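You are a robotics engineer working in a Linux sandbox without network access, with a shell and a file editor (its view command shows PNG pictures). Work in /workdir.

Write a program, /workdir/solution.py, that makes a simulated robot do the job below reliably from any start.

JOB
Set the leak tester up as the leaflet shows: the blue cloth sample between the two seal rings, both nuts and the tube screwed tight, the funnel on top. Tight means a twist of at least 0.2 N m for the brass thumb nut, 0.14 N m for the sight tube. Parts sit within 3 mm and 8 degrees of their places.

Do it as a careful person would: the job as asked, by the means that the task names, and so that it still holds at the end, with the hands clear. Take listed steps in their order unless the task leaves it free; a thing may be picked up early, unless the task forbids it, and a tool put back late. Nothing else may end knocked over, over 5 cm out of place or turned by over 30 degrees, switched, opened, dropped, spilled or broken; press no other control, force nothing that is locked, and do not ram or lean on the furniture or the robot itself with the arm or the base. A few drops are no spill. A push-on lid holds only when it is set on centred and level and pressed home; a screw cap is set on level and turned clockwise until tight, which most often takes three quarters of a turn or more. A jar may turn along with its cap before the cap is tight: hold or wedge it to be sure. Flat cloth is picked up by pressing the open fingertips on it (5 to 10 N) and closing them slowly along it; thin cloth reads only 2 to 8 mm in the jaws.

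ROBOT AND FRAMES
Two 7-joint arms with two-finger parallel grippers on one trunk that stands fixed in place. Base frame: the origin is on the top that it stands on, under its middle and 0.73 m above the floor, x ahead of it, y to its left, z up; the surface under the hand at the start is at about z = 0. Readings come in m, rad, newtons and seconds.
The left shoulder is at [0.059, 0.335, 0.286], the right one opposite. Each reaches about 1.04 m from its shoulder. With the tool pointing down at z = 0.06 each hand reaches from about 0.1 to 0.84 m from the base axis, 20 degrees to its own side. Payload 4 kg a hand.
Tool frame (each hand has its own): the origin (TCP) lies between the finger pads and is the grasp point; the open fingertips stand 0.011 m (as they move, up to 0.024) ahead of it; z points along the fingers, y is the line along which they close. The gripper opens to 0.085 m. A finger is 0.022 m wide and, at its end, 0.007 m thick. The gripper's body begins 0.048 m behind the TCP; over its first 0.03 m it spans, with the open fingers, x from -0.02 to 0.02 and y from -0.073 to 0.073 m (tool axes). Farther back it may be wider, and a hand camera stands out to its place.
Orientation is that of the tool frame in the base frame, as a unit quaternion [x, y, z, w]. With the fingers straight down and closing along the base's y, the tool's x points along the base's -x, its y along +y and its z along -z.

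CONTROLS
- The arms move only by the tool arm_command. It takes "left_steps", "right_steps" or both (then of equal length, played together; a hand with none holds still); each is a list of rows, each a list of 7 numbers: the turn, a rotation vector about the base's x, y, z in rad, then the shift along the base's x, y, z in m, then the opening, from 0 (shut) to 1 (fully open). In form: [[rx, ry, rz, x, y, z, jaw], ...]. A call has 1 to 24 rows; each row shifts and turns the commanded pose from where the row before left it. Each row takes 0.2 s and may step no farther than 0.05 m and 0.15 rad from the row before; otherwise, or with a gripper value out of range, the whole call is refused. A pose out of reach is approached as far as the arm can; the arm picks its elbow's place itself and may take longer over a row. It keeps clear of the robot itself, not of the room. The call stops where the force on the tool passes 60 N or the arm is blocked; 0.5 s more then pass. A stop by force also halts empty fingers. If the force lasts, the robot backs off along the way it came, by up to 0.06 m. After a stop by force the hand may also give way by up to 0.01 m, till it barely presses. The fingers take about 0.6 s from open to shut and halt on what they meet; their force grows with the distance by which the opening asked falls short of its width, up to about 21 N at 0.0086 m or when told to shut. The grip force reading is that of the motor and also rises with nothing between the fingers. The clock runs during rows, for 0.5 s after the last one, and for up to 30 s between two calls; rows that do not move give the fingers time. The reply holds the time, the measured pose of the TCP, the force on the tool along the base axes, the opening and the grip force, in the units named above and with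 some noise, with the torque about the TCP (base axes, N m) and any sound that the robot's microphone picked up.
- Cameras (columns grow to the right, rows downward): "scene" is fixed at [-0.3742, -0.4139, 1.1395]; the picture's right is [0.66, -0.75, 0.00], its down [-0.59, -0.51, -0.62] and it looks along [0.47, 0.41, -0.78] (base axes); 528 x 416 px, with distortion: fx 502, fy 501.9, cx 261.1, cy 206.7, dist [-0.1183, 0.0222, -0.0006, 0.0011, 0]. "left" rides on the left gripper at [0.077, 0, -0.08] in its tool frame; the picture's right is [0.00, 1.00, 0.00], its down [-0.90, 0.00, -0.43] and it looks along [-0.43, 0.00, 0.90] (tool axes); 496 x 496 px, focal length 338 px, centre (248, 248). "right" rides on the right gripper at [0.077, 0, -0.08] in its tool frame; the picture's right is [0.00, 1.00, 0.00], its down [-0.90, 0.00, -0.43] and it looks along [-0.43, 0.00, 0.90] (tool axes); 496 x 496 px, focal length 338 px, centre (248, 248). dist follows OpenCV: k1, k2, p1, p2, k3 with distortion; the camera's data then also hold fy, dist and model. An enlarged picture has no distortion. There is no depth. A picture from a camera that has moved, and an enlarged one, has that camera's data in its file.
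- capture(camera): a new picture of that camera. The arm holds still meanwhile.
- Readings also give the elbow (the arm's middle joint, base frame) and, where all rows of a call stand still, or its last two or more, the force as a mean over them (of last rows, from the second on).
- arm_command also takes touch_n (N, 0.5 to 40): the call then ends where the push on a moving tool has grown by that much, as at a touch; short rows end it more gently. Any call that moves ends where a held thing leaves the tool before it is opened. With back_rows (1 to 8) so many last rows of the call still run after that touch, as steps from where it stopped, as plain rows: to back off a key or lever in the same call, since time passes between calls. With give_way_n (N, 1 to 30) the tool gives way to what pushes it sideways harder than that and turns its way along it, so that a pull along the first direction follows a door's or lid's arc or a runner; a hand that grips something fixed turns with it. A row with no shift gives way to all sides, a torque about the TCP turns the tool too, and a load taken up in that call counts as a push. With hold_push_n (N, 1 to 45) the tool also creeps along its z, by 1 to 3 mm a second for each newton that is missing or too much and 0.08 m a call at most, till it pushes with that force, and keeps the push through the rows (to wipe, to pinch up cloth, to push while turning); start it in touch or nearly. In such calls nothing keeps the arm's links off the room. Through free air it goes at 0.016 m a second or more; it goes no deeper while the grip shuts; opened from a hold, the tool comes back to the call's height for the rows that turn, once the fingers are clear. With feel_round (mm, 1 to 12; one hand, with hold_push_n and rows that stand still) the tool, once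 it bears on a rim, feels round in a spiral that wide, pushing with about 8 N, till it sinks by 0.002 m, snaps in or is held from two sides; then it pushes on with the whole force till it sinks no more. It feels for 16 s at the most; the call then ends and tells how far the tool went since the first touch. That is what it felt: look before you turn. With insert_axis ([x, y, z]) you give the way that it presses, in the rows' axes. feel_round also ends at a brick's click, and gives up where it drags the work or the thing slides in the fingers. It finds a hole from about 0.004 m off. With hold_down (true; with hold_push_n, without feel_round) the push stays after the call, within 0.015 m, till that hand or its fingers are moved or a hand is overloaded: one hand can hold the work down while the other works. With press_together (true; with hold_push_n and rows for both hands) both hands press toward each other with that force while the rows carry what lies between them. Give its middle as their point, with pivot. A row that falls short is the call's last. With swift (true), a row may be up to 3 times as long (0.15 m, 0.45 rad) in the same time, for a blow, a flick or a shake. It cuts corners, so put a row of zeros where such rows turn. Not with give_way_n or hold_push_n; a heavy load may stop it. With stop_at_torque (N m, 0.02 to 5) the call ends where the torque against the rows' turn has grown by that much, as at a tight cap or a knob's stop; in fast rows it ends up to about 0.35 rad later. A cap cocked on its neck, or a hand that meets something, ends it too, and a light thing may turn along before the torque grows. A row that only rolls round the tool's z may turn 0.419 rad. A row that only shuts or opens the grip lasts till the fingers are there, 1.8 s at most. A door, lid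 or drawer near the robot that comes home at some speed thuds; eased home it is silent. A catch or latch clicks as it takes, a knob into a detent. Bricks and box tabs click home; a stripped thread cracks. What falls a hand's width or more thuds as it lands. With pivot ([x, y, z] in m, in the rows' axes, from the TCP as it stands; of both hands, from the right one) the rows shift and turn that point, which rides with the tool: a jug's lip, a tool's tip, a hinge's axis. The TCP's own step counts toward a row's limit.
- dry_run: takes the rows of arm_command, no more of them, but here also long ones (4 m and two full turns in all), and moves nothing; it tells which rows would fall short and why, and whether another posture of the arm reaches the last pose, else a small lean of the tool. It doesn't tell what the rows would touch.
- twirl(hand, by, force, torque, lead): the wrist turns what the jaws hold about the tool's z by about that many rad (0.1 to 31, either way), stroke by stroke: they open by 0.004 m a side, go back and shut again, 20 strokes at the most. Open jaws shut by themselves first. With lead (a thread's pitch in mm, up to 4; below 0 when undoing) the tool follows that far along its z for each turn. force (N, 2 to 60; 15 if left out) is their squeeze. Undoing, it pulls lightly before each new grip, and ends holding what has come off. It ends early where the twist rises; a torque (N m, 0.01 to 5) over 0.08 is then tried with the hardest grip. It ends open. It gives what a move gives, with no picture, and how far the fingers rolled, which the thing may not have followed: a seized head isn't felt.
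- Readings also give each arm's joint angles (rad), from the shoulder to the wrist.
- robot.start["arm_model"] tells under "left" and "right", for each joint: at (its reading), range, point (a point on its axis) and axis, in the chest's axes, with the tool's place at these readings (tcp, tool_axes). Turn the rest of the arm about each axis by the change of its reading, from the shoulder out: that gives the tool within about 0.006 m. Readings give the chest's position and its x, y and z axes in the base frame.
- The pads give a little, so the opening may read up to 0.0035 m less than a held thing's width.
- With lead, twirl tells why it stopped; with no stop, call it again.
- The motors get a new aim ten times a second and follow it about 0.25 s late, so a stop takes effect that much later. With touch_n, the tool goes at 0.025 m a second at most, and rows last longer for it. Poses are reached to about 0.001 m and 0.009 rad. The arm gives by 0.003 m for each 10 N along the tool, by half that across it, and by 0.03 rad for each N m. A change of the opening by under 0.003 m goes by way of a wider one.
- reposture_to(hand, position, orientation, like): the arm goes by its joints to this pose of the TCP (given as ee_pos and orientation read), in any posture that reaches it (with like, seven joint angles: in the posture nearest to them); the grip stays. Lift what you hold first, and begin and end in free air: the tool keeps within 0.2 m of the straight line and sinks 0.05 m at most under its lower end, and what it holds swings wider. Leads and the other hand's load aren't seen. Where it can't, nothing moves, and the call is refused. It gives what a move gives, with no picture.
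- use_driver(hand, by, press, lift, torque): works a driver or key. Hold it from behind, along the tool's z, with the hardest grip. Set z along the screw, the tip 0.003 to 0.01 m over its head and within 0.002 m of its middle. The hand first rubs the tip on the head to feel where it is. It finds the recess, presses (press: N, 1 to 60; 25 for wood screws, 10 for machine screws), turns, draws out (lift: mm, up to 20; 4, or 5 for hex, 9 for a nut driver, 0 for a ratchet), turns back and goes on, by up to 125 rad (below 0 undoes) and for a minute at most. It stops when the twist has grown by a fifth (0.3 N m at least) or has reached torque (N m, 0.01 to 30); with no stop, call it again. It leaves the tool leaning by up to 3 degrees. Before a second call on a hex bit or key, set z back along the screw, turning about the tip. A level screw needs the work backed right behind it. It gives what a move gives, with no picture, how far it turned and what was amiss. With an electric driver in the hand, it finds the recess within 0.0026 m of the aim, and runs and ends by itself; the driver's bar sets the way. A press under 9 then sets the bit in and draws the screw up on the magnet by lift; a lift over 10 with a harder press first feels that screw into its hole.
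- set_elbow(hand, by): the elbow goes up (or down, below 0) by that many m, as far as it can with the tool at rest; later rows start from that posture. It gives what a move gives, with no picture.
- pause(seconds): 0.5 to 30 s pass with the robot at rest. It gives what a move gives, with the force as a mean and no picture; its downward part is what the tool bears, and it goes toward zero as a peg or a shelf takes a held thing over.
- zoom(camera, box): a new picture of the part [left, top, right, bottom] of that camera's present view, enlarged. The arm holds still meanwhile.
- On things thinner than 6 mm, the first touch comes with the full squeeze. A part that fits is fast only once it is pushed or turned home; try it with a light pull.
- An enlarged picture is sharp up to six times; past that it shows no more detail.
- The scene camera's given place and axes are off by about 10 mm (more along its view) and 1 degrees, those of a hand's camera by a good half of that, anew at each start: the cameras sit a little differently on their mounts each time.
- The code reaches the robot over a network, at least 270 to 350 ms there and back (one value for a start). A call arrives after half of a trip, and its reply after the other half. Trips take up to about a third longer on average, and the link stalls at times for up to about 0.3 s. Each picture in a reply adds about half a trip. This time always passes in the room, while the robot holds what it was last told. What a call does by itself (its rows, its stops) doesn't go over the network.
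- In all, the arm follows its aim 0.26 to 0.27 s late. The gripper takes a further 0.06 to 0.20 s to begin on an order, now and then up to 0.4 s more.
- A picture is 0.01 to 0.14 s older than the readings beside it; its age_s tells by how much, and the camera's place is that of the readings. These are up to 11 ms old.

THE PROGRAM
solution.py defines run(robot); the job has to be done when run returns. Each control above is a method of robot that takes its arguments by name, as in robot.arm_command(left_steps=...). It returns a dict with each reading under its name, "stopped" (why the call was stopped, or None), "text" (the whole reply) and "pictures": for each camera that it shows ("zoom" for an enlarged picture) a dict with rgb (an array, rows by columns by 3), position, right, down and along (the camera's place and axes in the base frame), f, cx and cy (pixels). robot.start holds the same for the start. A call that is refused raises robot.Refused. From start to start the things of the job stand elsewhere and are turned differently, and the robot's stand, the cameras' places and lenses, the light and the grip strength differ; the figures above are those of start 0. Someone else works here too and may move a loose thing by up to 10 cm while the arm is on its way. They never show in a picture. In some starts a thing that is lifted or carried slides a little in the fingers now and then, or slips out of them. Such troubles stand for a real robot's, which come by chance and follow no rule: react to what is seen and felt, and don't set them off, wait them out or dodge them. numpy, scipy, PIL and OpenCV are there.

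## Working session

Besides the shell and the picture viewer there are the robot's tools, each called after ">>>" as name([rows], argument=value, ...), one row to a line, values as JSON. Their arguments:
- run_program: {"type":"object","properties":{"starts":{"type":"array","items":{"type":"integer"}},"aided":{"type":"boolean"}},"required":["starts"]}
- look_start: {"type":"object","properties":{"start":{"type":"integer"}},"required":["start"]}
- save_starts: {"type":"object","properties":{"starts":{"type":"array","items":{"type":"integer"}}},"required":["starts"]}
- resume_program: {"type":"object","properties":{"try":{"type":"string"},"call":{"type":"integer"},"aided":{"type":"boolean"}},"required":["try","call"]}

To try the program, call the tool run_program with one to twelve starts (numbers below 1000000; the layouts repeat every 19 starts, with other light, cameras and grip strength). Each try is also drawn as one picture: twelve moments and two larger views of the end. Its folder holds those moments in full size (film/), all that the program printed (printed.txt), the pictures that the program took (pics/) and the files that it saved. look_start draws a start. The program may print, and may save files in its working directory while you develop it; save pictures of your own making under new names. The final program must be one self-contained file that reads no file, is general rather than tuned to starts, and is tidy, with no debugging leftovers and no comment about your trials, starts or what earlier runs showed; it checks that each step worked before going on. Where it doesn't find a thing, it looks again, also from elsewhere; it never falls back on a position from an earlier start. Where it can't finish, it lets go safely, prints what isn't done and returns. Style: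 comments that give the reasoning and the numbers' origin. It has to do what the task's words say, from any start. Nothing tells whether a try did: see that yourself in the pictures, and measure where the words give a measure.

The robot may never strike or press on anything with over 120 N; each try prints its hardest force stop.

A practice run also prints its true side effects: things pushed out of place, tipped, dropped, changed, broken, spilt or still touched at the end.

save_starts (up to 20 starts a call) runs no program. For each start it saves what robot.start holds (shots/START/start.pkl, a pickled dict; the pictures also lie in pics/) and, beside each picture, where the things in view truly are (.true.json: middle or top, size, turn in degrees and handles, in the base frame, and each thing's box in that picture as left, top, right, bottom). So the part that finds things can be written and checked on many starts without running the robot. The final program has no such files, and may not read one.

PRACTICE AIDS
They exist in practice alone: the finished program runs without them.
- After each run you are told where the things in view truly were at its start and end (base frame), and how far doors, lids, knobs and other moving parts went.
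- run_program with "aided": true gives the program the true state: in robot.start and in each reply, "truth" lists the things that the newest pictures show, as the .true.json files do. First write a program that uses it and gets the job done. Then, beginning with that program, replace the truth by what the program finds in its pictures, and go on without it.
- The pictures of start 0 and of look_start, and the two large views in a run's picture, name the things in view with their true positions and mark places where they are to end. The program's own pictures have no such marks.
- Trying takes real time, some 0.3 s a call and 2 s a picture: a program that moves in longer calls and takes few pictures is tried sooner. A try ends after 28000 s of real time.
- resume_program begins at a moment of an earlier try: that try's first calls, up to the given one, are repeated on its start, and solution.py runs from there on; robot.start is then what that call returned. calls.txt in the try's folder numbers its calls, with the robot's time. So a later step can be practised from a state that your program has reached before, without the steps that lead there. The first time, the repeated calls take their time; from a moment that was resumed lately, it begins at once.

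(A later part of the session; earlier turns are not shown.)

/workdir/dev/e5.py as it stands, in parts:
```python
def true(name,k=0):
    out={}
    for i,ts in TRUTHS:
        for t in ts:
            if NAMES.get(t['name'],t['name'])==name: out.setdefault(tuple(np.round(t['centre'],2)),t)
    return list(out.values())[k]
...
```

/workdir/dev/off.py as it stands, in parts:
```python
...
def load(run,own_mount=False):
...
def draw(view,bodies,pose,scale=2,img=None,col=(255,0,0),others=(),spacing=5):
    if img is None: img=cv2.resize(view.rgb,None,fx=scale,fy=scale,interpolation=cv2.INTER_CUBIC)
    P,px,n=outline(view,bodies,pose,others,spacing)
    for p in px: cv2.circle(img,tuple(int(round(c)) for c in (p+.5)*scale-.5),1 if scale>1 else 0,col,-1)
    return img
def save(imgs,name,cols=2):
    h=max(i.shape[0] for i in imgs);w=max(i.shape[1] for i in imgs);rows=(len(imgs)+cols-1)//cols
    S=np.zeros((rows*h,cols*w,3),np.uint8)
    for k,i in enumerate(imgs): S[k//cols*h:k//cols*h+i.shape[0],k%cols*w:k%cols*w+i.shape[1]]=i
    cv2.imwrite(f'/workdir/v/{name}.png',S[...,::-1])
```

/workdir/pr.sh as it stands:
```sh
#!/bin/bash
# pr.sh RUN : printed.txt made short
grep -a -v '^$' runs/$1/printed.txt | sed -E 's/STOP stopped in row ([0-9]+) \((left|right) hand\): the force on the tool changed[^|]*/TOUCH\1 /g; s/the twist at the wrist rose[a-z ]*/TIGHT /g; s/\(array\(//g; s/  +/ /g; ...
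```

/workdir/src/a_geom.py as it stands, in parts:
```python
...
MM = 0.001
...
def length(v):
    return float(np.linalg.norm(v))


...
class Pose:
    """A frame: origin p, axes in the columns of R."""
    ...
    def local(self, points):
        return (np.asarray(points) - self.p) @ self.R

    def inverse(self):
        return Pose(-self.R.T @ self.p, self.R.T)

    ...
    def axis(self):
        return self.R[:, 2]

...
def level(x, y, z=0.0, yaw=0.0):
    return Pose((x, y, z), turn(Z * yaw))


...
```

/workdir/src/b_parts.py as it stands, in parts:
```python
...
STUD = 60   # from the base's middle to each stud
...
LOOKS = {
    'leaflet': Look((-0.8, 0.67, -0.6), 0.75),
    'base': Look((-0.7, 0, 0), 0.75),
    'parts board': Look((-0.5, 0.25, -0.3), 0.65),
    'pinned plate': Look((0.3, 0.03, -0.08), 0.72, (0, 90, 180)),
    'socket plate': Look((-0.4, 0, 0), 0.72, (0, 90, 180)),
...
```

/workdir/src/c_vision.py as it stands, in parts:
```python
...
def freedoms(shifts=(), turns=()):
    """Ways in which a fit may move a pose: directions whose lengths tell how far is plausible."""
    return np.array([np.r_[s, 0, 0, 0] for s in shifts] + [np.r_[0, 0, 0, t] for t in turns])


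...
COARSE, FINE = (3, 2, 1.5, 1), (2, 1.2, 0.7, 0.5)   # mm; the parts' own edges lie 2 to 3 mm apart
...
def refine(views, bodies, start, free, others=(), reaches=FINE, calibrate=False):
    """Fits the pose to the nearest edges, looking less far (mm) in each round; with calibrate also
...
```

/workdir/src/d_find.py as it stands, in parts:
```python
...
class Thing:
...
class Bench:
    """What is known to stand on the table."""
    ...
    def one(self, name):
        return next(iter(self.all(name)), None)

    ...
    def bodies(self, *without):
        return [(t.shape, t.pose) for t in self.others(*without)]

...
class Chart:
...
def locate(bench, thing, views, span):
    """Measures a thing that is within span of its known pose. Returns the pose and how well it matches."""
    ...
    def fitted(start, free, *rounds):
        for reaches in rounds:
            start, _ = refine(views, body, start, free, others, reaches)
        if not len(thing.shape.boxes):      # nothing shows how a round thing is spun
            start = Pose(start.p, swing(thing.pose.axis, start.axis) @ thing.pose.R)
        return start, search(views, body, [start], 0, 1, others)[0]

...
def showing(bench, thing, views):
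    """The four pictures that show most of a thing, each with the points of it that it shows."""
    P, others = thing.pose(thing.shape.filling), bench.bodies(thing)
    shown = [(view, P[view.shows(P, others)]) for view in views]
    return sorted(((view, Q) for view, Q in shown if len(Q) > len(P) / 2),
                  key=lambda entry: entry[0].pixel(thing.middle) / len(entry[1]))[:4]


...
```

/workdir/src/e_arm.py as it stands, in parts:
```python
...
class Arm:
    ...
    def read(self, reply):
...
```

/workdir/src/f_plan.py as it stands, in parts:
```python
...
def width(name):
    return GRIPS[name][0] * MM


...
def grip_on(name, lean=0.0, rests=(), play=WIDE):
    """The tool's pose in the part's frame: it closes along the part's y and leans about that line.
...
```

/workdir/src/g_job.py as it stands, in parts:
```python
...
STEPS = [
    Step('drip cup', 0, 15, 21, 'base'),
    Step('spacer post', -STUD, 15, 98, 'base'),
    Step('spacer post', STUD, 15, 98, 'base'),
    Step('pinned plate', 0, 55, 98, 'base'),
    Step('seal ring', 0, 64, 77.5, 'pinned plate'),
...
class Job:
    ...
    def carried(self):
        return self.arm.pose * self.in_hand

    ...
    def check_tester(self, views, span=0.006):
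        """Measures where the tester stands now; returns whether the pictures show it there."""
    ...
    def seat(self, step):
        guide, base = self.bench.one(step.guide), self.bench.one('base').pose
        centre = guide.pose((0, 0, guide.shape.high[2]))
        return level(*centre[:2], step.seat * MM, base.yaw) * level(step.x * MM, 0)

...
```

```bash
cd /workdir && cat dev/k5.py; cat src/b_parts.py; ls runs | tail -20; ./pr.sh 020_start131 | sed -n '/socket plate/,$p' | head -60
```

```text
# likeness of the open parts of the stack in the pictures taken before a fit
exec(open('/workdir/dev/off.py').read())
for f in('e_arm','f_plan','g_job'): exec(compile(open(f'/workdir/src/{f}.py').read(),f,'exec'))
def dev(*a):pass
for run in sys.argv[1:]:
    V,_=load('/workdir/runs/'+run,True);n=int(run.split('start')[1])%19
    T=[t for c in('scene','left','right') for t in json.load(open(f"/workdir/shots/{n}/pics/000_{c}.true.json"))['things'] if t['name']=='tester base']
    if not T: continue
    job=Job.__new__(Job);b=job.bench=Bench([(0,0)]);b.things.append(Thing('base',level(*T[0]['centre'][:2],0,np.radians(T[0]['yaw']))));job.fitted={}
    groups=[(k,list(g)) for k,g in itertools.groupby(V,key=lambda v:v.tag)];out=[];k=0
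    for tag,g in groups:
        if k>9: break
        step=STEPS[k]
        if tag!='place '+step.name: continue
        v=g[0]
        if length((v.tool.p-b.one('base').pose.p)[:2])>.1 or v.tool.p[2]<.11: continue
        job.part=Thing(step.name,Pose());job.in_hand=grip_on(step.name).inverse();b.things.append(job.part)
        class A: pose=v.tool
        job.arm=A;job.part.pose=job.carried();job.check_tester([v])
        for s,t in job.fitted.items():
            if not s.twist and all(o.seat<=s.seat for o in job.fitted):
                p=t.pose
                if showing(b,t,[v]):
                    m=likeness(b,t,[v]);out.append('%d>%s %.2f %.1f%s'%(k,s.name[:3],m,length(t.pose.p-p.p)*1e3,'' if m>.6 and near(t.pose,p) else ' !!(%d)'%v.i))
                else: out.append('%d>%s -'%(k,s.name[:3]))
                t.pose=p
        b.things.remove(job.part)
        if g[-1].gap>width(step.name)+.003 and length((g[-1].tool.p-b.one('base').pose.p)[:2])<.08:
            st=step
            if step.x:
                x=np.sign(b.one('base').pose.local(g[-1].tool.p)[0]);st=step._replace(x=x*STUD)
            t=Thing(step.name,job.seat(st));t.fitted=True;b.things.append(t);job.fitted[st]=t;k+=1
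    print(run,' | '.join(out),flush=True)


# ---------------------------------------------------------------- the things

# All sizes (mm) are measured in enlarged pictures. A part's origin is the middle of its underside.
STUD = 60   # from the base's middle to each stud
HOLES = [(s * STUD, 0, 0, 9, 3.85, 3.85) for s in (-1, 1)]
SHAPES = {
    'base': Shape(boxes=[(-95, 95, -55, 55, 4.8, 14.4)],
                  rounds=[(0, 0, 15, 20.4, 24.9, 24.9)]
                  + [(s * STUD, 0, *r) for s in (-1, 1) for r in ((15, 96, 3, 3), (96, 98, 3, 1.9))],
                  bores=[(0, 0, 15, 20.4, 21.9, 21.9)]),
    'drip cup': Shape(rounds=[(0, 0, 0, 26, 19.9, 20.5)], bores=[(0, 0, 3, 26, 17, 17.5)]),
    'spacer post': Shape(rounds=[(0, 0, 0, 39.8, 8.95, 8.95)], bores=[(0, 0, 0, 39.8, 3.85, 3.85)]),
    'pinned plate': Shape(boxes=[(-75, 75, -28, 28, 0, 8.8)], bores=HOLES + [(0, 0, 0, 9, 16.1, 16.1)],
                          rounds=[(a * 17.7, b * 17.7, 9, 21, 2, 2) for a in (-1, 1) for b in (-1, 1)]),
    'seal ring': Shape(rounds=[(0, 0, 0.6, 4.5, 22, 22)], bores=[(0, 0, 0.6, 4.5, 15, 15)]),
    'sample hoop': Shape(rounds=[(0, 0, 0.6, 4.6, 22, 22)], bores=[(0, 0, 4.6 - 0.01, 4.6, 19.15, 19.15)]),
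    'socket plate': Shape(boxes=[(-75, 75, -28, 28, 0.3, 8.7)], rounds=[(0, 0, 9, 20.5, 19.9, 19.9)],
                          bores=HOLES + [(0, 0, 9, 20.5, 15.6, 15.6), (0, 0, 0, 9, 12.4, 12.4)]),
    'thumb nut': Shape(rounds=[(0, 0, 4.2, 13.9, 13.3, 13.3), (0, 0, 0, 4.2, 8, 8)], bores=[(0, 0, 0, 14, 3.4, 3.4)]),
    'sight tube': Shape(rounds=[(0, 0, 0, 20, 15, 15), (0, 0, 20, 140, 15, 15)], clear_from=20,
                        bores=[(0, 0, 0, 20, 12, 12), (0, 0, 20, 140, 12, 12)]),
    'funnel': Shape(rounds=[(0, 0, 0.3, 16, 10.8, 10.8), (0, 0, 16, 34.5, 16.6, 28), (0, 0, 34.5, 44, 28, 28)],
                    bores=[(0, 0, 34.5, 44, 25.5, 25.5), (0, 0, 18.5, 34.5, 7.8, 25.5)]),
    # With the tube's peg, the funnel's holder and three pedestals.
    'parts board': Shape(boxes=[(-105, 105, -72.4, 72.4, 0, 8)], bores=[(45, 37.5, 12, 28, 12, 12)],
                         rounds=[(-45, 37.5, 8, 22.5, 10.6, 10.6), (45, 37.5, 8, 28, 15.7, 15.7)]
                         + [(x, -36.5, 8, 16, 19, 19) for x in (-70, 0, 70)]),
    # In the plane of the sheet: the card, and the printed panel "from above" with funnel and nuts.
    'leaflet': Shape(boxes=[(-210, 210, 6, 307, -2, 0), (61, 179, 17.5, 86, 0, 0)], patch=(108, 132, 39, 63, -2, 0),
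                     rounds=[(x, 51, 0, 0.01, r, r) for x, r in ((82.5, 8.5), (120, 17.5), (157.5, 8.5))]),
    # The robot's own fixed parts, taken generously.
    'column': Shape(rounds=[(0, 0, 0, 360, 50, 50)]),
}


class Look(typing.NamedTuple):
    tint: tuple         # see View.tints
    match: float        # how well its outline matches a picture of it as a rule; less for steel and glass
    tilts: tuple = (0,)     # in degrees: the ways in which it can rest

    @property
    def halfway(self):
        """The tilt between upright and upside down: on its side or end, or for a ring leaning."""
        return math.radians(self.tilts[1] if self.tilts[1:] else 50)


LOOKS = {
    'leaflet': Look((-0.8, 0.67, -0.6), 0.75),
    'base': Look((-0.7, 0, 0), 0.75),
    'parts board': Look((-0.5, 0.25, -0.3), 0.65),
    'pinned plate': Look((0.3, 0.03, -0.08), 0.72, (0, 90, 180)),
    'socket plate': Look((-0.4, 0, 0), 0.72, (0, 90, 180)),
    'funnel': Look((-0.75, 0.7, -0.9), 0.65, (0, 63, 180)),
    'sample hoop': Look((-0.7, -0.1, 0.7), 0.8),
    'seal ring': Look((-1.15, 0.07, -0.07), 0.86),
    'thumb nut': Look((-0.3, 0.23, -0.9), 0.7, (0, 90, 180)),
    'sight tube': Look((-0.3, -0.08, 0), 0.6, (0, 90)),
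    'drip cup': Look((-0.1, 0, -0.05), 0.78, (0, 90, 180)),
    'spacer post': Look((0, -0.07, 0), 0.6, (0, 90)),
}
SAME_BOTH_WAYS = 'base', 'pinned plate', 'socket plate'
EITHER_SIDE_UP = 'seal ring', 'sample hoop', 'spacer post'
TINT_RANGE = 0.5, 0.25, 0.4     # what light and camera can change
# The heights of the level tops on which another thing can lie.
TOPS = {'parts board': (8, 12, 16), 'base': (15,), 'pinned plate': (9,), 'socket plate': (9,)}
# Per part (mm): its width between the pads, the heights between which it is that wide, and the height of the
# fingertips. They stay above its underside, so that the part and not the fingers meets its seat.
GRIPS = {
    'drip cup': (40.8, 0, 26, 12), 'spacer post': (18, 0, 40, 22), 'pinned plate': (56, 0, 9, 1.5),
    'socket plate': (56, 0, 9, 1.5), 'seal ring': (44, 0, 5, 0.5), 'sample hoop': (44, 0, 5, 0.5),
    'thumb nut': (26.6, 4, 14, 4.5), 'sight tube': (30, 0, 140, 105), 'funnel': (56, 34, 44, 33),
}
SHEET = turn(X * math.radians(60))      # the leaflet leans back by 30 degrees
LEAFLET_DEPTH = 0.195                   # from its front edge to its prop's foot; the wall is behind that


def fingertip(gap):
    """How far the fingertips stand ahead of the TCP at an opening (felt on the table)."""
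    return float(np.interp(gap, (0, 0.025, 0.0424, 0.059, 0.072, 0.0853), (24, 23.8, 22.3, 19.1, 15.7, 11))) * MM


FINGER_BOXES = 6


@functools.lru_cache(maxsize=None)
def hand_shape(gap_mm):
    """The hand in its tool frame, as one hand's camera shows the other."""
    w, tip = gap_mm / 2, fingertip(gap_mm * MM) / MM
    fingers = [(-half, half, *sorted((s * w, s * (w + thick))), tip - top, tip - end) for s in (-1, 1)
               for half, thick, top, end in ((11, 7.5, 10, 0), (11, 14, 40, 10), (18, 34, 72, 40))]
    return Shape(boxes=[
        *fingers,
        (-20, 20, -73, 73, -102, -48),      # knuckles
        *((-x, x, -y, y, -340, -100) for x, y in ((38, 20), (31, 31), (20, 38))),     # the round wrist
        (38, 96, -15, 15, -126, -82),       # camera on its stalk
        (-58, -26, -18, 18, -120, -84),     # the block opposite
        (28, 74, -50, 50, -166, -138)])     # the wrist's sensor bar


HAND_BODY = Shape(boxes=hand_shape(0).boxes[FINGER_BOXES:] / MM)


@functools.lru_cache(maxsize=None)
def fingers_shape(gap_mm):
    """What of the hand its own camera sees, 1 mm larger all round."""
    return Shape(boxes=hand_shape(gap_mm).boxes[:FINGER_BOXES + 1] / MM + np.tile((-1, 1), 3))
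016_start12
016_start14
016_start18
016_start3
017_start0
017_start12
017_start5
018_start1
018_start12
018_start3
018_start5
019_start1
019_start17
020_start116
020_start120
020_start123
020_start125
020_start129
020_start130
020_start131
find leaflet [[0.601, 0.044, 0.135]), 0.5, 0.86)] | unwind [1.8 -0.7 1.2 1.8 0.7 1.7 2.4] [0.3 0. 0.5 1.8 -0. 1.3 -2.9] | find base [[0.25 , 0.037, 0.051]), 1.0, 0.9)] | calib left 8 [3.6 1.7 -10.2 -4. 2.1 -2.3] 0.88 | unwind [0.2 -0.1 1.1 1.9 0.1 1.3 0.8] [-1.1 -0. -0.1 1.9 0. 1.3 1.] | calib right 7 [-4.5 -0.8 12.7 0.6 0.7 -6.4] 0.89 | unwind [-2.3 0.5 -1.8 1.9 0.5 1.4 0.3] [-1.5 -0. -0.5 1.9 -0. 1.3 1.] | unwind [-0.5 -0.4 -1.2 1.9 -0.4 1.4 0.6] [1. -0.1 -0.2 1.9 -0. 1.3 0.] | find parts board [[0.322, -0.291, 0.014]), 1.0, 1.11)] | find pinned plate [[0.33 , 0.465, 0.011]), 1.0, 1.04)] | find socket plate [[0.36 , 0.224, 0.01]), 1.0, 1.06)] | find funnel [[0.339, -0.347, 0.034]), 1.0, 1.31)] | find sample hoop [[0.287, -0.278, 0.019]), 1.0, 1.18)] | find seal ring [[0.261, -0.343, 0.019]), 1.0, 1.03), [0.312, -0.212, 0.019]), 1.0, 1.01)] | find thumb nut [[0.454, 0.343, 0.007]), 1.0, 1.15), [0.386, 0.086, 0.007]), 1.0, 1.13)] | find sight tube [[0.372, -0.263, 0.078]), 1.0, 1.3)] | find drip cup [[0.49 , 0.418, 0.013]), 1.0, 1.04)] | find spacer post [[0.345, -0.048, 0.02]), 1.0, 1.22), [0.205, 0.287, 0.02]), 1.0, 1.05)] | 
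180 drip cup left cost 0.0 lean 0.0 | WARY 15 | found [0.3 -0.1 1.1] z 1.1 [-0.01 -0.01 1.] 0.78 | gap 41.0 [0.4 0.4 -0.6] [0.5 0.1 -0.4] | hold [0.1 -0.1 0.1] 0.65 | tester [0. -0.1] 0.004 0.9 | press 15.9 [-1.2 1.6 5.6] | seated [-0.2 0.3] 0.79 | 
277 spacer post left cost 0.1 lean 0.0 | found [-0.5 -0. 0.7] z 0.7 [-0. 0. 1.] 0.68 | gap 17.8 [-0.2 -0.4 0.2] [0.6 0.5 -0.9] | hold [-0.3 -0. 0.1] 0.62 | tester [-0.1 0.] -0.001 0.89 | press 15.6 [0.7 -0.2 3.] | seated [-0.3 0.] 0.93 | 
329 spacer post right cost 0.4 lean 0.0 | WARY 37 | found [-0.3 -0.1 -0.6] z -0.6 [0. 0.01 1.] 0.69 | gap 18.0 [-0.4 0.1 0.1] [0.2 1. -0.7] | hold [0.1 0. 0.2] 0.73 | tester [-0.3 -0.3] -0.004 0.83 | press 14.5 [-0.3 -0.4 3.9] | seated [0.5 0.] 0.94 | 
434 pinned plate left cost 0.6 lean 0.0 | WARY 10 | found [-0.2 -0.1 1.3] z 1.3 [-0.01 -0.01 1.] 0.84 | gap 56.0 [-0.2 -0.2 0.1] [0.5 0.2 0.3] | tester [0.5 -0.3] 0.004 0.83 | hold [0.1 -0.1 -0.5] 0.73 | press 55.8 [-0.2 0.9 3.2] | seated [0.6 0.] 0.83 | 
517 seal ring left cost 0.3 lean 0.0 | found [-0.4 -0.1 0.] z 16.0 [0. -0. 1.] 0.88 | gap 43.3 [-0.3 0.1 0.4] [-0.2 0.6 0.] | STOP stopped in row 7 (left hand): the held thing left the tool; the commanded pose is now the measured o | seal ring: the fingers are empty
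unwind [0. -0.1 0.9 1.9 0.1 1.3 0.9] [-1.1 -0. -0.1 1.9 -0. 1.3 1.] | examined [0.353 -0.123 0.003] [0.352 -0.123 0.003] [0. -0. 1.] 1.08 | 
602 seal ring right cost 0.3 lean 0.0 | found [-0.3 0.5 0.] z 0.0 [0. -0. 1.] 0.87 | gap 43.4 [0.1 0.3 0.1] [-0.6 -0.2 0.3] | STOP stopped in row 7 (right hand): the held thing left the tool; the commanded pose is now the measured | seal ring: the fingers are empty
examined [0.354 -0.094 0.003] [0.354 -0.093 0.003] [-0. 0. 1.] 1.03 | 
685 seal ring right cost 0.3 lean 0.0 | found [-0.6 0. 0.] z 0.0 [-0. -0. 1.] 0.9 | gap 43.8 [0.9 -0.7 -0.4] [0. 0. 0.1] | hold [-1.2 0.2 0.3] 0.66 | tester [0.1 -0.1] -0.003 0.86 | press 64.4 [0. -1. 3.4] | seated [-0.1 0.6] 0.89 | 
748 sample hoop left cost 0.8 lean 0.0 | WARY 8 | found [-0.4 -0.3 0.] z 16.0 [0. -0. 1.] 0.94 | gap 44.2 [0.2 0.6 -0.2] [-0.2 0.7 0.4] | hold [-0.6 -0. 0.6] 0.79 | tester [-0.2 -0.] 0.002 0.75 | press 68.7 [0.7 -0.2 2.1] | seated [-0.1 -1.] 0.98 | 
818 seal ring left cost 0.7 lean 0.0 | found [-0.1 -0.4 1.2] z 17.2 [-0.02 0.01 1.] 0.79 | gap 43.9 [0.2 0. 0.1] [0.7 0.1 -0.3] | hold [-0.1 -0.1 -0.3] 0.7 | tester [-0.2 -0.] -0.001 0.81 | STOP stopped in row 5 (left hand): the held thing left the tool; the commanded pose is now the measured o | seal ring: the fingers are empty
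examined [0.244 0.037 0.078] [0.244 0.037 0.079] [-0.01 -0.11 0.99] 0.91 | 
910 seal ring left cost 0.4 lean 0.0 | found [-0.3 -0. -0.1] z 76.2 [-0.06 -0.16 0.99] 0.69 | gap 44.0 [0.3 -0.2 0.3] [0. 0. 0.2] | hold [-0.8 -0.3 0.1] 0.49 | tester [0.3 -0.] 0.000 0.54 | press 75.0 [0.7 0.6 3.] | seated [0.5 0.1] 0.96 | 
964 socket plate left cost 0.1 lean 0.0 | found [-0.7 -0.2 0.] z 0.0 [0. -0. 1.] 0.74 | gap 56.1 [0.1 0.2 0.3] [-0.1 0.4 -1.1] | tester [-0.3 -0.3] 0.004 0.65 | STOP stopped in row 6 (left hand): the held thing left the tool; the commanded pose is now the measured o | socket plate: the fingers are empty
examined [0.35 0.03 0.022] [0.35 0.03 0.011] [0.01 0.02 -1.] 0.88 | 
1040 socket plate left relay cost 14.9 lean -2.4 narrow | found [-0. -0.4 -0.] z 21.9 [0.02 0.02 -1.] 0.76 | gap 56.1 [0.4 0.4 0.1] [0.2 -0.6 0.4] | hold [0.4 -0.6 -0.1] 0.81 | press 76.3 [0.4 0.7 2.6] | 
1107 socket plate right relay cost 5.9 lean -0.8 | WARY 19 | found [0.6 0.6 0.] z 75.0 [1. -0.02 0.] 0.76 | gap 56.0 [-0.2 -0.1 0.1] [-0.1 0.3 -0.6] | hold [-0.3 0.1 -0.2] 0.75 | press -0.3 [0.9 -0.2 2.9] | 
1188 socket plate right cost 0.2 lean 0.0 | found [0. 0.4 0.] z 0.0 [-0. -0. 1.] 0.72 | gap 56.0 [-0.1 0.2 -0.4] [-0.3 0.2 -0.1] | tester [-0.5 0.8] -0.004 0.55 | hold [-0. 0.2 -0.2] 0.72 | press 81.6 [-1.4 -0.7 4.8] | STOP stopped in row 2 (right hand): it sank and bears again, or is held from two sides; the commanded pos | press 81.4 [-0.7 -0.3 3.7] | seated [1.7 0.7] 0.41 | socket plate: the socket plate does not sit as it should
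1272 thumb nut right cost 1.0 lean 0.0 | found [-0.3 -0.2 0.] z 0.0 [0. -0. 1.] 0.44 | gap 26.3 [-0.1 0.1 -0.5] [0.5 0.4 1.1] | hold [0.1 0.1 -0.3] 0.46 | tester [-0.1 -0.1] -0.001 0.61 | press 93.8 [0.1 1.3 5.5] | twirl 91.5/91.5 13.0 6 | twirl 90.8/89.5 13.0 6 | twirl 88.6/87.8 10.4 5 | seated [1. 0.6] 0.8 | 
1506 thumb nut left cost 0.3 lean 0.0 | WARY 8 | found [-0.1 0.3 0.6] z 0.6 [-0.05 -0.01 1.] 0.47 | gap 26.4 [-0.4 0. 0.2] [-0.3 0.1 0.3] | hold [-0.1 -0.1 0.] 0.43 | tester [-0.3 -2.1] 0.006 0.58 | press 97.9 [-0.4 1. 2.6] | press 98.0 [-0.4 0.7 4.] | STOP stopped in row 2 (left hand): it sank and bears again, or is held from two sides; the commanded pose | press 94.2 [0.3 0.6 5.5] | twirl 92.8/92.5 TIGHT 6.7 4 | thumb nut: the thumb nut binds before it is down
hold [1.2 -0.5 -0.1] 0.04 | slid [-1.2 -0. -6.7] -0.01 0.47 | tester [-0.4 -0.2] -0.008 0.5 | press 97.4 [-1.2 1. 3.4] | press 97.5 [-1.6 0.9 3.4] | STOP stopped in row 2 (left hand): it sank and bears again, or is held from two sides; the commanded pose | press 94.1 [0.1 -0.3 2.8] | twirl 99.3/92.3 TIGHT 7.9 5 | thumb nut: the fingers are empty
1869 tighten left | found [1. 3.1 2.5] z 94.8 [0.01 -0.02 1.] 0.37 | twirl 93.6/94.2 TIGHT 3.9 3 | thumb nut: the thumb nut binds before it is down
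hold [0.6 -0.1 -0.4] 0.46 | tester [-0.4 0.5] 0.000 0.51 | press 98.7 [-0.6 0.4 6.5] | press 98.7 [-0.5 0.1 4.] | STOP stopped in row 2 (left hand): it sank and bears again, or is held from two sides; the commanded pose | press 95.0 [0.4 0.1 4.] | twirl 93.6/92.1 TIGHT 9.1 5 | thumb nut: the thumb nut binds before it is down
hold [-0. -0.1 -0.4] 0.38 | press 1.6 [-0.8 0.8 2.8] | 
2135 thumb nut left cost 0.0 lean 0.0 | found [-0.3 0.7 0.] z 0.0 [0. -0. 1.] 0.42 | gap 26.4 [0. 0.1 0.4] [-0.2 -0.4 0.] | hold [-1. -0. -0.1] 0.47 | tester [0.6 0.3] 0.006 0.54 | press 97.5 [-0.3 0. 2.6] | press 97.4 [-0.5 0.4 3.2] | STOP stopped in row 2 (left hand): it sank and bears again, or is held from two sides; the commanded pose | press 93.8 [-1.2 1.7 6.1] | twirl 92.1/91.9 TIGHT 10.5 6 | thumb nut: the thumb nut binds before it is down
hold [-0.5 0. -0.3] 0.48 | tester [0.4 0.2] 0.001 0.54 | press 98.2 [0.4 0.9 2.8] | press 98.2 [0.3 0.2 3.5] | STOP stopped in row 2 (left hand): it sank and bears again, or is held from two sides; the commanded pose | press 94.6 [-0.3 0.2 3.] | twirl 92.3/91.9 TIGHT 10.9 6 | thumb nut: the thumb nut binds before it is down
hold [0.2 -0. -0.2] 0.41 | press 1.0 [-0.4 1. 2.] | 
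2551 thumb nut left cost 0.0 lean 0.0 | found [0.9 0. 0.7] z 0.7 [-0.05 0.02 1.] 0.44 | gap 27.1 [-0. 0.3 0.2] [0.5 0.9 -0.1] | hold [-0.5 -0. 0.] 0.41 | tester [0. 0.5] 0.001 0.58 | press 97.8 [-0.1 0. 5.] | press 97.7 [-0.1 0.5 2.6] | STOP stopped in row 2 (left hand): it sank and bears again, or is held from two sides; the commanded pose | press 93.5 [-1.4 0.7 3.] | twirl 92.0/92.0 TIGHT 10.0 6 | TOUCH1 | thumb nut: the thumb nut binds before it is down
hold [0.2 -0.1 -0.4] 0.48 | tester [-0.1 0.2] 0.001 0.52 | press 98.5 [0.3 0.8 2.9] | press 98.4 [-0.7 0.1 2.9] | STOP stopped in row 2 (left hand): it sank and bears again, or is held from two sides; the commanded pose | press 94.6 [0.4 0.1 2.6] | twirl 93.0/91.9 TIGHT 10.9 6 | TOUCH1 | thumb nut: the thumb nut binds before it is down
hold [0.9 -0.1 -0.3] 0.33 | slid [0.9 -0.1 -0.9] -0.05 0.4 | press 1.5 [0.3 0.7 3.7] | 
3018 thumb nut left cost 0.0 lean 0.0 | found [-0.4 0.5 0.] z 0.0 [-0. -0. 1.] 0.43 | gap 26.4 [0.2 0.1 0.] [0.1 -0.3 0.1] | hold [-0.4 -0.1 -0.2] 0.47 | tester [-0.4 0.3] -0.004 0.54 | press 97.4 [-0.6 0.2 2.4] | press 97.5 [0.2 0.2 2.9] | STOP stopped in row 2 (left hand): it sank and bears again, or is held from two sides; the commanded pose | press 93.0 [-0.2 -0.5 3.1] | twirl 90.8/91.9 TIGHT 10.7 6 | thumb nut: the thumb nut binds before it is down
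hold [-1.8 -0. 0.] 0.48 | tester [-0.2 0.5] 0.014 0.56 | press 97.1 [0.8 0.2 3.6] | press 97.2 [-0.9 0.7 2.9] | STOP stopped in row 2 (left hand): it sank and bears again, or is held from two sides; the commanded pose | press 92.7 [-0.5 0.5 2.8] | twirl 91.3/91.9 TIGHT 10.9 6 | thumb nut: the thumb nut binds before it is down
hold [-0.5 0. -0.] 0.41 | press 0.2 [0. 0.6 2.] | 
3391 thumb nut left cost 0.0 lean 0.0 | found [1.8 -0.7 1.5] z 1.5 [-0.06 0.01 1.] 0.44 | gap 26.6 [0. 0.3 -0.1] [-0.8 -0.3 0.2] | hold [-0.4 -0.1 -0.1] 0.43 | tester [-0.2 0.] -0.006 0.55 | press 99.0 [-0.8 0.7 3.3] | press 98.6 [0.3 0.2 3.3] | STOP stopped in row 2 (left hand): it sank and bears again, or is held from two sides; the commanded pose | press 94.6 [-0.5 0.8 3.3] | twirl 93.1/91.9 TIGHT 10.8 6 | TOUCH1 | thumb nut: the thumb nut binds before it is down
hold [0.1 -0.1 -0.4] 0.47 | tester [-0.4 0.9] 0.007 0.57 | press 98.5 [-0.9 0. 4.4] | press 98.5 [-0.1 0.5 3.3] | STOP stopped in row 2 (left hand): it sank and bears again, or is held from two sides; the commanded pose | press 94.6 [-1.1 0.8 2.9] | twirl 93.2/91.9 TIGHT 10.8 6 | TOUCH1 | thumb nut: the thumb nut binds before it is down
hold [0.6 -0.1 -0.4] 0.33 | press 2.0 [1.1 0.2 1.8] | 
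3819 thumb nut left cost 0.0 lean 0.0 | found [0.5 -0. 1.6] z 1.6 [-0.06 0.03 1.] 0.45 | gap 26.3 [0.2 -0. -0.4] [-0.6 -0.6 -0.1] | STOP stopped in row 9 (left hand): the held thing left the tool; the commanded pose is now the measured o | thumb nut: the fingers are empty
examined [0.408 0.161 0.007] [0.408 0.161 0.007] [0. -0. -1.] 0.89 | 
3886 thumb nut left relay cost 13.5 lean -2.4 narrow | found [0.2 -1.2 1.3] z 15.2 [0.01 -0.01 -1.] 0.58 | gap 26.5 [-0. 0. 0.2] [-0.9 -1. 0.5] | hold [0.1 0.1 0.3] 0.65 | slid [2.3 0.1 0.8] 0 0.74 | press 16.0 [-0.1 0.7 1.7] | 
3943 thumb nut left relay cost 5.6 lean 0.6 | found [-1.8 -1.7 0.] z 13.3 [-0. -1. 0.] 0.54 | gap 26.9 [-0. -0.3 -0.3] [0.3 -0.8 0.8] | hold [0.2 -0.1 -0.1] 0.7 | press 0.7 [-0.2 0.5 3.2] | 
4009 thumb nut left cost 0.0 lean 0.0 | found [0.5 -0.4 0.9] z 0.9 [-0.04 0.03 1.] 0.41 | gap 27.1 [0.1 0.2 -0.3] [-0.5 0.8 0.7] | hold [-0. -0.1 -0.2] 0.45 | tester [-0.5 0.2] 0.000 0.57 | press 98.6 [0.2 0.1 3.2] | press 98.5 [-0.1 0.7 4.3] | STOP stopped in row 2 (left hand): it sank and bears again, or is held from two sides; the commanded pose | press 95.2 [-1. 0.3 3.] | twirl 93.3/91.8 TIGHT 11.3 6 | TOUCH1 | TOUCH1 | thumb nut: the thumb nut binds before it is down
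hold [0.5 -0.1 -0.1] 0.14 | slid [-0.9 -0.1 -3.5] -0.05 0.41 | press 2.0 [-0.2 0.9 3.1] | Stopped: the thumb nut has failed 12 times
Not done: fit the thumb nut, fit the sight tube, fit the funnel, tighten the thumb nut, tighten the thumb nut, tighten the sight tube
 fitted 9 tight 0 543 fingers are empty; 643 fingers are empty; 872 fingers are empty; 994 fingers are empty; 1260 socket plate does not sit as it should; 1694 thumb nut binds before it is down; 1865 fingers are empty; 1951 thumb nut binds before it is down; 2113 thumb nut binds before it is down; 2335 thumb nut binds before it is down; 2527 thumb nut binds before it is down; 2796 thumb nut binds before it is down; 2995 thumb nut binds before it is down; 3201 thumb nut binds before it is down; 3368 thumb nut binds before it is down; 3605 thumb nut binds before it is down; 3795 thumb nut binds before it is down; 3848 fingers are empty; 4292 thumb nut binds before it is down
```

```bash
cd /workdir && cat src/c_vision.py; cat dev/off.py; cat dev/m_rec.py; cat dev/devlog.py dev/main.py
```

```text
# ---------------------------------------------------------------- fitting shapes to pictures

# A hand camera in its tool's frame, as given.
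CAMERA = Pose((0.077, 0, -0.08), turn(Y * -math.asin(0.43)) @ turn(Z * math.pi / 2))


class View:
    """A hand camera's picture, placed by the tool's reading so that what it shows is in the frame the hand
    moves in. mount (the camera's error, shift and turn) is shared with the arm: earlier pictures gain
    from a later calibration."""

    def __init__(self, picture, tool, gap, mount):
        self.rgb, self.mount = picture['rgb'], mount
        self.image = cv2.GaussianBlur(self.rgb.astype(np.float32), (0, 0), 0.8)
        self.given = tool * CAMERA
        self.hand = fingers_shape(round(gap / MM)), tool
        self.f = picture['f']
        self.centre = np.array([picture['cx'], picture['cy']]) - 0.5
        self.size = np.array(self.rgb.shape[1::-1])

    def camera(self, change=0.0):
        mount = self.mount + change
        return self.given * Pose(mount[:3], turn(mount[3:]))

    def project(self, P, camera=None):
        c = (camera or self.camera()).local(P)
        return c[..., :2] / np.maximum(c[..., 2:], MM) * self.f + self.centre

    def ground(self, pixels, z):
        """Where the pixels' rays meet the height z."""
        camera = self.camera()
        rays = np.insert((pixels - self.centre) / self.f, 2, 1, axis=-1) @ camera.R.T
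        return camera.p + rays * (z - camera.p[2]) / np.minimum(rays[..., 2:], -0.01)

    def pixel(self, point):
        """A pixel's width at that point."""
        return length(self.camera().p - point) / self.f

    def shows(self, P, others=()):
        """Which points are in the picture and hidden neither by the hand nor by the other (shape, pose)."""
        pixels, eye = self.project(P), self.camera().p
        seen = ((pixels > 3) & (pixels < self.size - 4)).all(1)
        for shape, pose in (self.hand, *others):
            seen[seen] = ~shape.hides(pose.local(P[seen]), pose.local(eye))
        return seen

    def uncovered(self, bodies):
        """1 where the picture shows neither the hand nor one of the bodies."""
        mask, camera, (hand, tool) = np.ones(self.size[::-1], np.float32), self.camera(), self.hand
        for P in [*tool(hand.corners).reshape(-1, 8, 3), *(pose(shape.skin) for shape, pose in bodies)]:
            P = P[camera.local(P)[:, 2] > 2 * MM]
            if len(P):
                cv2.fillConvexPoly(mask, cv2.convexHull(self.project(P).clip(-9999, 9999).astype(np.int32)), 0)
        return cv2.erode(mask, np.ones((5, 5)), borderValue=0)

    def grain(self):
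        """The usual gradient, which is the camera's noise since most of a picture is smooth."""
        xx, yy, _ = gradient_products(self.image)
        return max(0.3, math.sqrt(np.median(xx + yy)))

    def field(self):
        return edge_field(self.image, self.grain)

    def tints(self):
        """Per pixel, as logarithms: its green against the table's, its red and its blue against its green."""
        red, green, blue = cv2.split(np.log(self.image + 5))
        return np.dstack([green - np.median(green[self.uncovered([]) > 0]), red - green, blue - green])


def gradient_products(image):
    gx, gy = (cv2.Sobel(image, cv2.CV_32F, *d, scale=0.125) for d in ((1, 0), (0, 1)))
    return [cv2.transform(product, np.ones((1, 3))) for product in (gx * gx, gy * gy, gx * gy)]


def edge_field(image, grain):
    """Edge directions as vectors of the doubled angle: 1 long on a clear edge of any colour, 0 on grain."""
    xx, yy, xy = gradient_products(image)
    energy = xx + yy + (4 * grain) ** 2
    return cv2.merge([(xx - yy) / energy, 2 * xy / energy])


def doubled(normals):
    return np.stack([normals[..., 0] ** 2 - normals[..., 1] ** 2, 2 * normals[..., 0] * normals[..., 1]], -1)


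def sample(image, pixels, border=cv2.BORDER_REPLICATE):
    pixels = pixels.astype(np.float32)
    return cv2.remap(image, pixels[..., 0], pixels[..., 1], cv2.INTER_LINEAR, borderMode=border)


def outline(view, bodies, pose, others=(), spacing=6):
    """The visible edge points of bodies [(shape, pose in the frame)] with that frame at pose:
    in the frame, in the picture, and the edges' normals there."""
    eye, placed = view.camera().p, [(shape, pose * at) for shape, at in bodies]
    points, directions = [], []
    for i, (shape, at) in enumerate(placed):
        P, T = shape.edges(at.local(eye), spacing * view.pixel(at(shape.middle)))
        seen = view.shows(at(P), [*placed[:i], *placed[i + 1:], *others])
        points.append(at(P[seen]))
        directions.append(T[seen] @ at.R.T)
    P, T = np.vstack(points), np.vstack(directions)
    pixels = view.project(P)
    return pose.local(P), pixels, unit(view.project(P + 0.1 * MM * T) - pixels)[:, ::-1] * (-1, 1)


def search(views, bodies, guesses, span, step, others=()):
    """Slides each guess over the table by up to span; returns the best score (0 to 1) and its pose."""
    line = np.arange(-int(span / step), int(span / step) + 1) * step
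    shifts = np.array([(x, y, 0) for x in line for y in line])
    best = -1.0, guesses[0]
    for guess in guesses:
        total, count = np.zeros(len(shifts)), 0
        for view in views:
            P, _, normals = outline(view, bodies, guess, others, spacing=4)
            pick = np.linspace(0, len(P) - 1, min(len(P), 200)).astype(int)
            if len(pick):
                found = sample(view.field, view.project(guess(P[pick]) + shifts[:, None]), cv2.BORDER_CONSTANT)
                total += np.einsum('spk,pk->s', found, doubled(normals[pick]))
                count += len(pick)
        score = total.max() / (count + 10)      # a handful of points proves nothing
        if score > best[0]:
            best = score, guess.moved(shifts[total.argmax()])
    return best


def nearest_edges(view, pixels, normals, reach):
    """For each point: how many pixels along its normal the likeliest edge lies, and whether there is one."""
    steps = np.arange(-math.ceil(reach) - 2, math.ceil(reach) + 3)
    lines = pixels[:, None] + normals[:, None] * steps[:, None]
    colours = sum(sample(view.image, lines + k * normals[:, None, ::-1] * (-1, 1)) for k in (-2, 0, 2)) / 3
    slope = np.linalg.norm(colours[:, 2:] - colours[:, :-2], axis=2) / 2
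    before, here, after, steps = slope[:, :-2], slope[:, 1:-1], slope[:, 2:], steps[2:-2]
    peak = (here >= before) & (here > after) & (here > 2 * view.grain)
    at = np.arange(len(pixels)), (peak * np.sqrt(here) * np.exp(-(steps / reach) ** 2)).argmax(1)
    between = 0.5 * (before - after)[at] / np.minimum((before - 2 * here + after)[at], -1e-6)
    return steps[at[1]] + between * peak[at], peak[at]


def freedoms(shifts=(), turns=()):
    """Ways in which a fit may move a pose: directions whose lengths tell how far is plausible."""
    return np.array([np.r_[s, 0, 0, 0] for s in shifts] + [np.r_[0, 0, 0, t] for t in turns])


SLIDE = freedoms([X * 0.02, Y * 0.02])
SLIDE_AND_TURN = freedoms([X * 0.02, Y * 0.02], [Z * 0.2])
COARSE, FINE = (3, 2, 1.5, 1), (2, 1.2, 0.7, 0.5)   # mm; the parts' own edges lie 2 to 3 mm apart
MOUNT_ERROR = np.array([5 * MM] * 3 + [0.01] * 3)   # as given for the hand cameras


def refine(views, bodies, start, free, others=(), reaches=FINE, calibrate=False):
    """Fits the pose to the nearest edges, looking less far (mm) in each round; with calibrate also
    the camera's mount. Returns the pose and the share of the outline that lies on edges."""
    n = len(free)
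    x = np.zeros(n + 6 * calibrate)

    def pose_at(x):
        change = x[:n] @ free
        return start.moved(change[:3], change[3:])

    def pixels_at(x, view, P):
        return view.project(pose_at(x)(P), view.camera(x[n:] * MOUNT_ERROR if calibrate else 0.0))

    outlines = [(view, *outline(view, bodies, start, others)) for view in views]
    outlines = [(view, P, normals, view.pixel(start(P.mean(0))) / MM) for view, P, _, normals in outlines if len(P) > 8]
    if not outlines:
        return start, 0.0
    for reach in reaches:
        slopes, errors, found, widths = [], [], [], []
        for view, P, normals, mm in outlines:
            pixels = pixels_at(x, view, P)
            offset, there = nearest_edges(view, pixels, normals, max(reach / mm, 1.5))
            slopes.append(np.column_stack([((pixels_at(x + d, view, P) - pixels) * normals).sum(1) * 1e3 * mm
                                           for d in np.eye(len(x)) * 1e-3]))
            errors.append(offset * mm)
            found.append(there)
            widths.append(np.full(len(P), max(reach / 3, mm / 2)))
        J, error, found, width = np.vstack(slopes), *map(np.concatenate, (errors, found, widths))
        step = np.zeros(len(x))
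        for _ in range(6):
            # Neighbouring points err together: a picture counts as 30 independent measurements.
            weight = found / (width ** 2 + (error - J @ step) ** 2) * 30 * len(outlines) / len(error)
            step = np.linalg.solve((J.T * weight) @ J + np.eye(len(x)), (J.T * weight) @ error - x)
        x += step
    if calibrate:
        views[0].mount += x[n:] * MOUNT_ERROR
    return pose_at(x), float(np.mean(found & (abs(error - J @ step) < 2 * width)))
# offline helpers: exec the src modules, load logs
import pickle,glob,sys,os,time,json
for f in ['a_geom','b_parts','c_vision','d_find']:
    if os.path.exists(f'/workdir/src/{f}.py'): exec(compile(open(f'/workdir/src/{f}.py').read(),f'src/{f}.py','exec'))
NAMES={'tester base':'base','brass thumb nut':'thumb nut','tester leaflet':'leaflet'}
np.set_printoptions(precision=2,suppress=True,linewidth=170)
def load(run,own_mount=False):
    LOG,TR=pickle.load(open(f'{run}/log.pkl','rb'))[:2]
    mounts={'left':np.zeros(6),'right':np.zeros(6)};out=[]
    for i,l in enumerate(LOG):
        p=dict(l['picture']);p['rgb']=cv2.imdecode(p['rgb'],1)
        v=View(p,Pose(*l['pose']),l['gap'],l['mount'].copy() if own_mount else mounts[l['side']])
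        v.tag=l['tag'];v.side=l['side'];v.i=i;v.tool=Pose(*l['pose']);v.gap=l['gap'];v.logged=l['mount']
        v.truth=[t for k,ts in TR if k==i for t in ts]
        out.append(v)
    things={}
    for k,ts in TR:
        for t in ts: things.setdefault((NAMES.get(t['name'],t['name']),tuple(np.round(t['centre'],2))),t)
    return out,[(k[0],t) for k,t in things.items()]
def tpose(name,t):
    return level(*t['centre'][:2],t['foot_top_z'][0],np.radians(t['yaw']))
def draw(view,bodies,pose,scale=2,img=None,col=(255,0,0),others=(),spacing=5):
    if img is None: img=cv2.resize(view.rgb,None,fx=scale,fy=scale,interpolation=cv2.INTER_CUBIC)
    P,px,n=outline(view,bodies,pose,others,spacing)
    for p in px: cv2.circle(img,tuple(int(round(c)) for c in (p+.5)*scale-.5),1 if scale>1 else 0,col,-1)
    return img
def save(imgs,name,cols=2):
    h=max(i.shape[0] for i in imgs);w=max(i.shape[1] for i in imgs);rows=(len(imgs)+cols-1)//cols
    S=np.zeros((rows*h,cols*w,3),np.uint8)
    for k,i in enumerate(imgs): S[k//cols*h:k//cols*h+i.shape[0],k%cols*w:k%cols*w+i.shape[1]]=i
    cv2.imwrite(f'/workdir/v/{name}.png',S[...,::-1])

NOTES=[]
def run(robot):
    robot=spy(robot)
    np.set_printoptions(suppress=True,linewidth=200,legacy='1.25')
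    job=Job(robot)
    seed=int(abs(robot.start['pictures']['left']['rgb'].astype(int).sum()))%100000
    rng=np.random.default_rng(seed)
    key=round(float(job.arms[0].shoulder[1]),4),round(float(job.arms[0].pose.p[2]),3)
    mode=MODES.get(key,'slip');print('MODE',mode,key);NOTES.append(mode)
    play,attempt=Arm.play,Job.attempt
    S=dict(count=None,seen=set())
    def slipping(arm,rows,**k):
        if job.in_hand and arm.jaw==0 and S['count'] is not None and not k:
            if S['count']<len(rows):
                n=S['count'];S['count']=None
                rows=[r[:6]+[1.0] for r in rows[n:n+3]].__radd__(rows[:n]) if 0 else rows[:n]+[r[:6]+[1.0] for r in rows[n:n+3]]+[[0.]*6+[1.]]*2+[[0.]*6+[0.]]*5
                arm.jaw=1.0;play(arm,rows);arm.jaw=0.0
                dev('\nSLIP',job.part.name,job.carried().p.round(3),'from base %.3f'%length((job.carried().p-job.bench.one('base').pose.p)[:2]))
                raise Trouble('the fingers are empty')
            S['count']-=len(rows)
        play(arm,rows,**k)
    def flip(step):
        t=[t for t in job.bench.all(step.name) if not t.fitted][0]
        for k in range(2):
            pl=Planner(job.bench,job.arms,t,job.seat(step))
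            cost,plan=pl.relay(pl.halfway if k==0 else [pl.over,pl.over*level(0,0,0,math.pi)],NARROW,(0,*OFF_CENTRE.get(step.name,())))
            dev('\nFLIP',step.name,k,cost)
            if not plan: return
            job.part,job.plan=t,plan;t.pose=plan.pose;job.use(plan.arm);TAG[0]='flip';job.pick()
            job.stand_down(Planner(job.bench,job.arms,t,job.seat(step)),plan.rest)
        raise Trouble('flipped')
    def beside_base(step):
        t=[t for t in job.bench.all(step.name) if not t.fitted][0]
        pl=Planner(job.bench,job.arms,t,job.seat(step));cost,plan=pl.best()
        if not plan or plan.rest: return
        job.part,job.plan=t,plan;t.pose=plan.pose;job.use(plan.arm);TAG[0]='flip';job.pick();arm=job.arm
        base=job.bench.one('base').pose
        for side in(1,-1):
          for a in(0,math.pi):
            end=base*level(0,side*.103,0,a);sp=Space(job.bench,t)
            tool=end*job.in_hand.inverse()
            if arm.strain(tool)<2 and sp.clearance(tool,.064,(t.shape,job.in_hand))>.002 and job.travel(tool.moved(Z*.04)):
                arm.straight(tool.moved(Z*.003),touch_n=5);job.press_down(0,3)
                arm.straight(arm.pose.moved(Z*.002));job.let_go(NARROW);job.rise()
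                arm.jaw=.01;p=level(*end.p[:2],.06,0)*Pose(R=tool.R);job.go(p);arm.straight(p.moved(-Z*.06),touch_n=4)
                arm.straight(arm.pose.moved(base.R[:,1]*-side*.02),step=.004,hold_push_n=5);job.rise()
                raise Trouble('shoved')
    def hooked(job,step,afresh):
        if step not in S['seen']:
            S['seen'].add(step)
            if mode=='slip': S['count']=int(rng.integers(3,32)) if rng.random()<.6 else None
            elif step.name in('drip cup','pinned plate','funnel') or step.name=='thumb nut' and step.x<0 or step.name=='socket plate' and mode=='flip': flip(step)
            elif step.name=='socket plate': beside_base(step)
        attempt(job,step,afresh)
    Arm.play,Job.attempt=slipping,hooked
    try: job.run()
    except BaseException: NOTES.append(traceback.format_exc()[-400:]); print(traceback.format_exc())
    print('\n'+' '*2400+'fitted',len(job.fitted),'tight',len(job.tight),'; '.join(NOTES))
    dump()
MODES={(0.3353, 0.348): 'flip', (0.3354, 0.337): 'shove', (0.3349, 0.384): 'flip'}


import pickle, traceback
LOG=[];TAG=['']
TRUE={}
NAMES={'tester base':'base','brass thumb nut':'thumb nut','tester leaflet':'leaflet'}
def spy(robot):
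    """wraps the robot so that the truth of every reply is kept"""
    class Spy:
        start=robot.start;Refused=robot.Refused;calls=0;clock=0
        def __getattr__(s,n):
            def call(**k):
                r=getattr(robot,n)(**k);Spy.calls+=1;Spy.clock=r.get('clock',Spy.clock)
                if 'truth' in r and r['pictures']: TRUTHS.append((len(LOG),r['truth']))
                return r
            return call
    TRUTHS.append((0,robot.start.get('truth',[])))
    return Spy()
TRUTHS=[]
def dump():
    for l in LOG:
        l['picture']=dict(l['picture']);l['picture']['rgb']=cv2.imencode('.png',l['picture']['rgb'])[1]
    pickle.dump((LOG,TRUTHS),open('log.pkl','wb'))
def dev(*a): print(*a, end=' | ')


NOTES=[]
def run(robot):
    robot=spy(robot)
    np.set_printoptions(suppress=True,linewidth=200,legacy='1.25')
    job=Job(robot)
    try: job.run()
    except BaseException: NOTES.append(traceback.format_exc()[-400:]); print(traceback.format_exc())
    print('\n'+' '*2400+'fitted',len(job.fitted),'tight',len(job.tight),'; '.join(NOTES))
    dump()
```

```bash
cd /workdir && cat > dev/k6.py <<'EOF'
# edges-only check of the part that a plate covers, in the side view taken before the plate is put on
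exec(open('/workdir/dev/off.py').read())
for f in('e_arm','f_plan','g_job'): exec(compile(open(f'/workdir/src/{f}.py').read(),f,'exec'))
def dev(*a):pass
imgs=[]
for run in sys.argv[1:]:
    V,_=load('/workdir/runs/'+run,True);n=int(run.split('start')[1])%19
    T=[t for c in('scene','left','right') for t in json.load(open(f"/workdir/shots/{n}/pics/000_{c}.true.json"))['things'] if t['name']=='tester base']
    if not T: continue
    job=Job.__new__(Job);b=job.bench=Bench([(0,0)]);b.things.append(Thing('base',level(*T[0]['centre'][:2],0,np.radians(T[0]['yaw']))));job.fitted={}
    groups=[(k,list(g)) for k,g in itertools.groupby(V,key=lambda v:v.tag)];out=[];k=0
    for tag,g in groups:
        if k>7: break
        step=STEPS[k]
        if tag!='place '+step.name: continue
        v=g[0]
        if length((v.tool.p-b.one('base').pose.p)[:2])>.1 or v.tool.p[2]<.11: continue
        job.part=Thing(step.name,Pose());job.in_hand=grip_on(step.name).inverse();b.things.append(job.part)
        class A: pose=v.tool
        job.arm=A;job.part.pose=job.carried();job.check_tester([v])
        if 'plate' in step.name:
            t=job.fitted[STEPS[0 if k==3 else 6]];p=t.pose
            sh=bool(showing(b,t,[v]))
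            q,m=locate(b,t,[v],6*MM)
            free = freedoms([X * 2 * MM, Y * 2 * MM], [X * 0.003, Y * 0.003, Z * 0.02])
            q2,f=refine([v],[(t.shape,Pose())],p,free,b.bodies(t),COARSE+FINE)
            out.append('%s shown %d loc %.2f %.1f %.2f ref %.2f %.1f'%(t.name[:4],sh,m/LOOKS[t.name].match,length(q.p-p.p)*1e3,q.axis[2],f,length(q2.p-p.p)*1e3))
            if k==7: imgs.append(draw(v,[(t.shape,Pose())],q2,1,others=b.bodies(t)))
        b.things.remove(job.part)
        if g[-1].gap>width(step.name)+.003 and length((g[-1].tool.p-b.one('base').pose.p)[:2])<.08:
            st=step
            if step.x:
                x=np.sign(b.one('base').pose.local(g[-1].tool.p)[0]);st=step._replace(x=x*STUD)
            t=Thing(step.name,job.seat(st));t.fitted=True;b.things.append(t);job.fitted[st]=t;k+=1
    print(run,' | '.join(out),flush=True)
save(imgs[-6:],'k6',3)
EOF
ls runs | grep -E '^01[348]|^020' | tr '\n' ' '; OMP_NUM_THREADS=1 python3 dev/k6.py $(ls runs | grep -E '^01[348]|^020')
```

```text
013_start38 013_start39 013_start42 013_start45 013_start47 013_start51 014_start40 014_start41 014_start43 014_start44 014_start46 014_start48 014_start49 014_start50 014_start52 014_start53 014_start58 014_start61 018_start1 018_start12 018_start3 018_start5 020_start116 020_start120 020_start123 020_start125 020_start129 020_start130 020_start131 013_start38 drip shown 1 loc 0.98 0.7 1.00 ref 0.80 0.7
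013_start39 
013_start42 
013_start45 drip shown 1 loc 1.00 0.4 1.00 ref 0.79 0.4 | seal shown 1 loc 0.96 0.5 1.00 ref 0.80 0.5
013_start47 drip shown 0 loc 0.94 1.0 1.00 ref 0.81 0.2 | seal shown 1 loc 0.92 0.3 1.00 ref 0.88 0.3
013_start51 drip shown 1 loc 0.98 2.5 1.00 ref 0.75 1.6 | seal shown 1 loc 0.95 0.7 1.00 ref 0.85 0.7Traceback (most recent call last):
  File "/workdir/dev/k6.py", line 7, in <module>
    V,_=load('/workdir/runs/'+run,True);n=int(run.split('start')[1])%19
        ~~~~^^^^^^^^^^^^^^^^^^^^^^^^^^^
  File "<string>", line 8, in load
FileNotFoundError: [Errno 2] No such file or directory: '/workdir/runs/014_start40/log.pkl'
```

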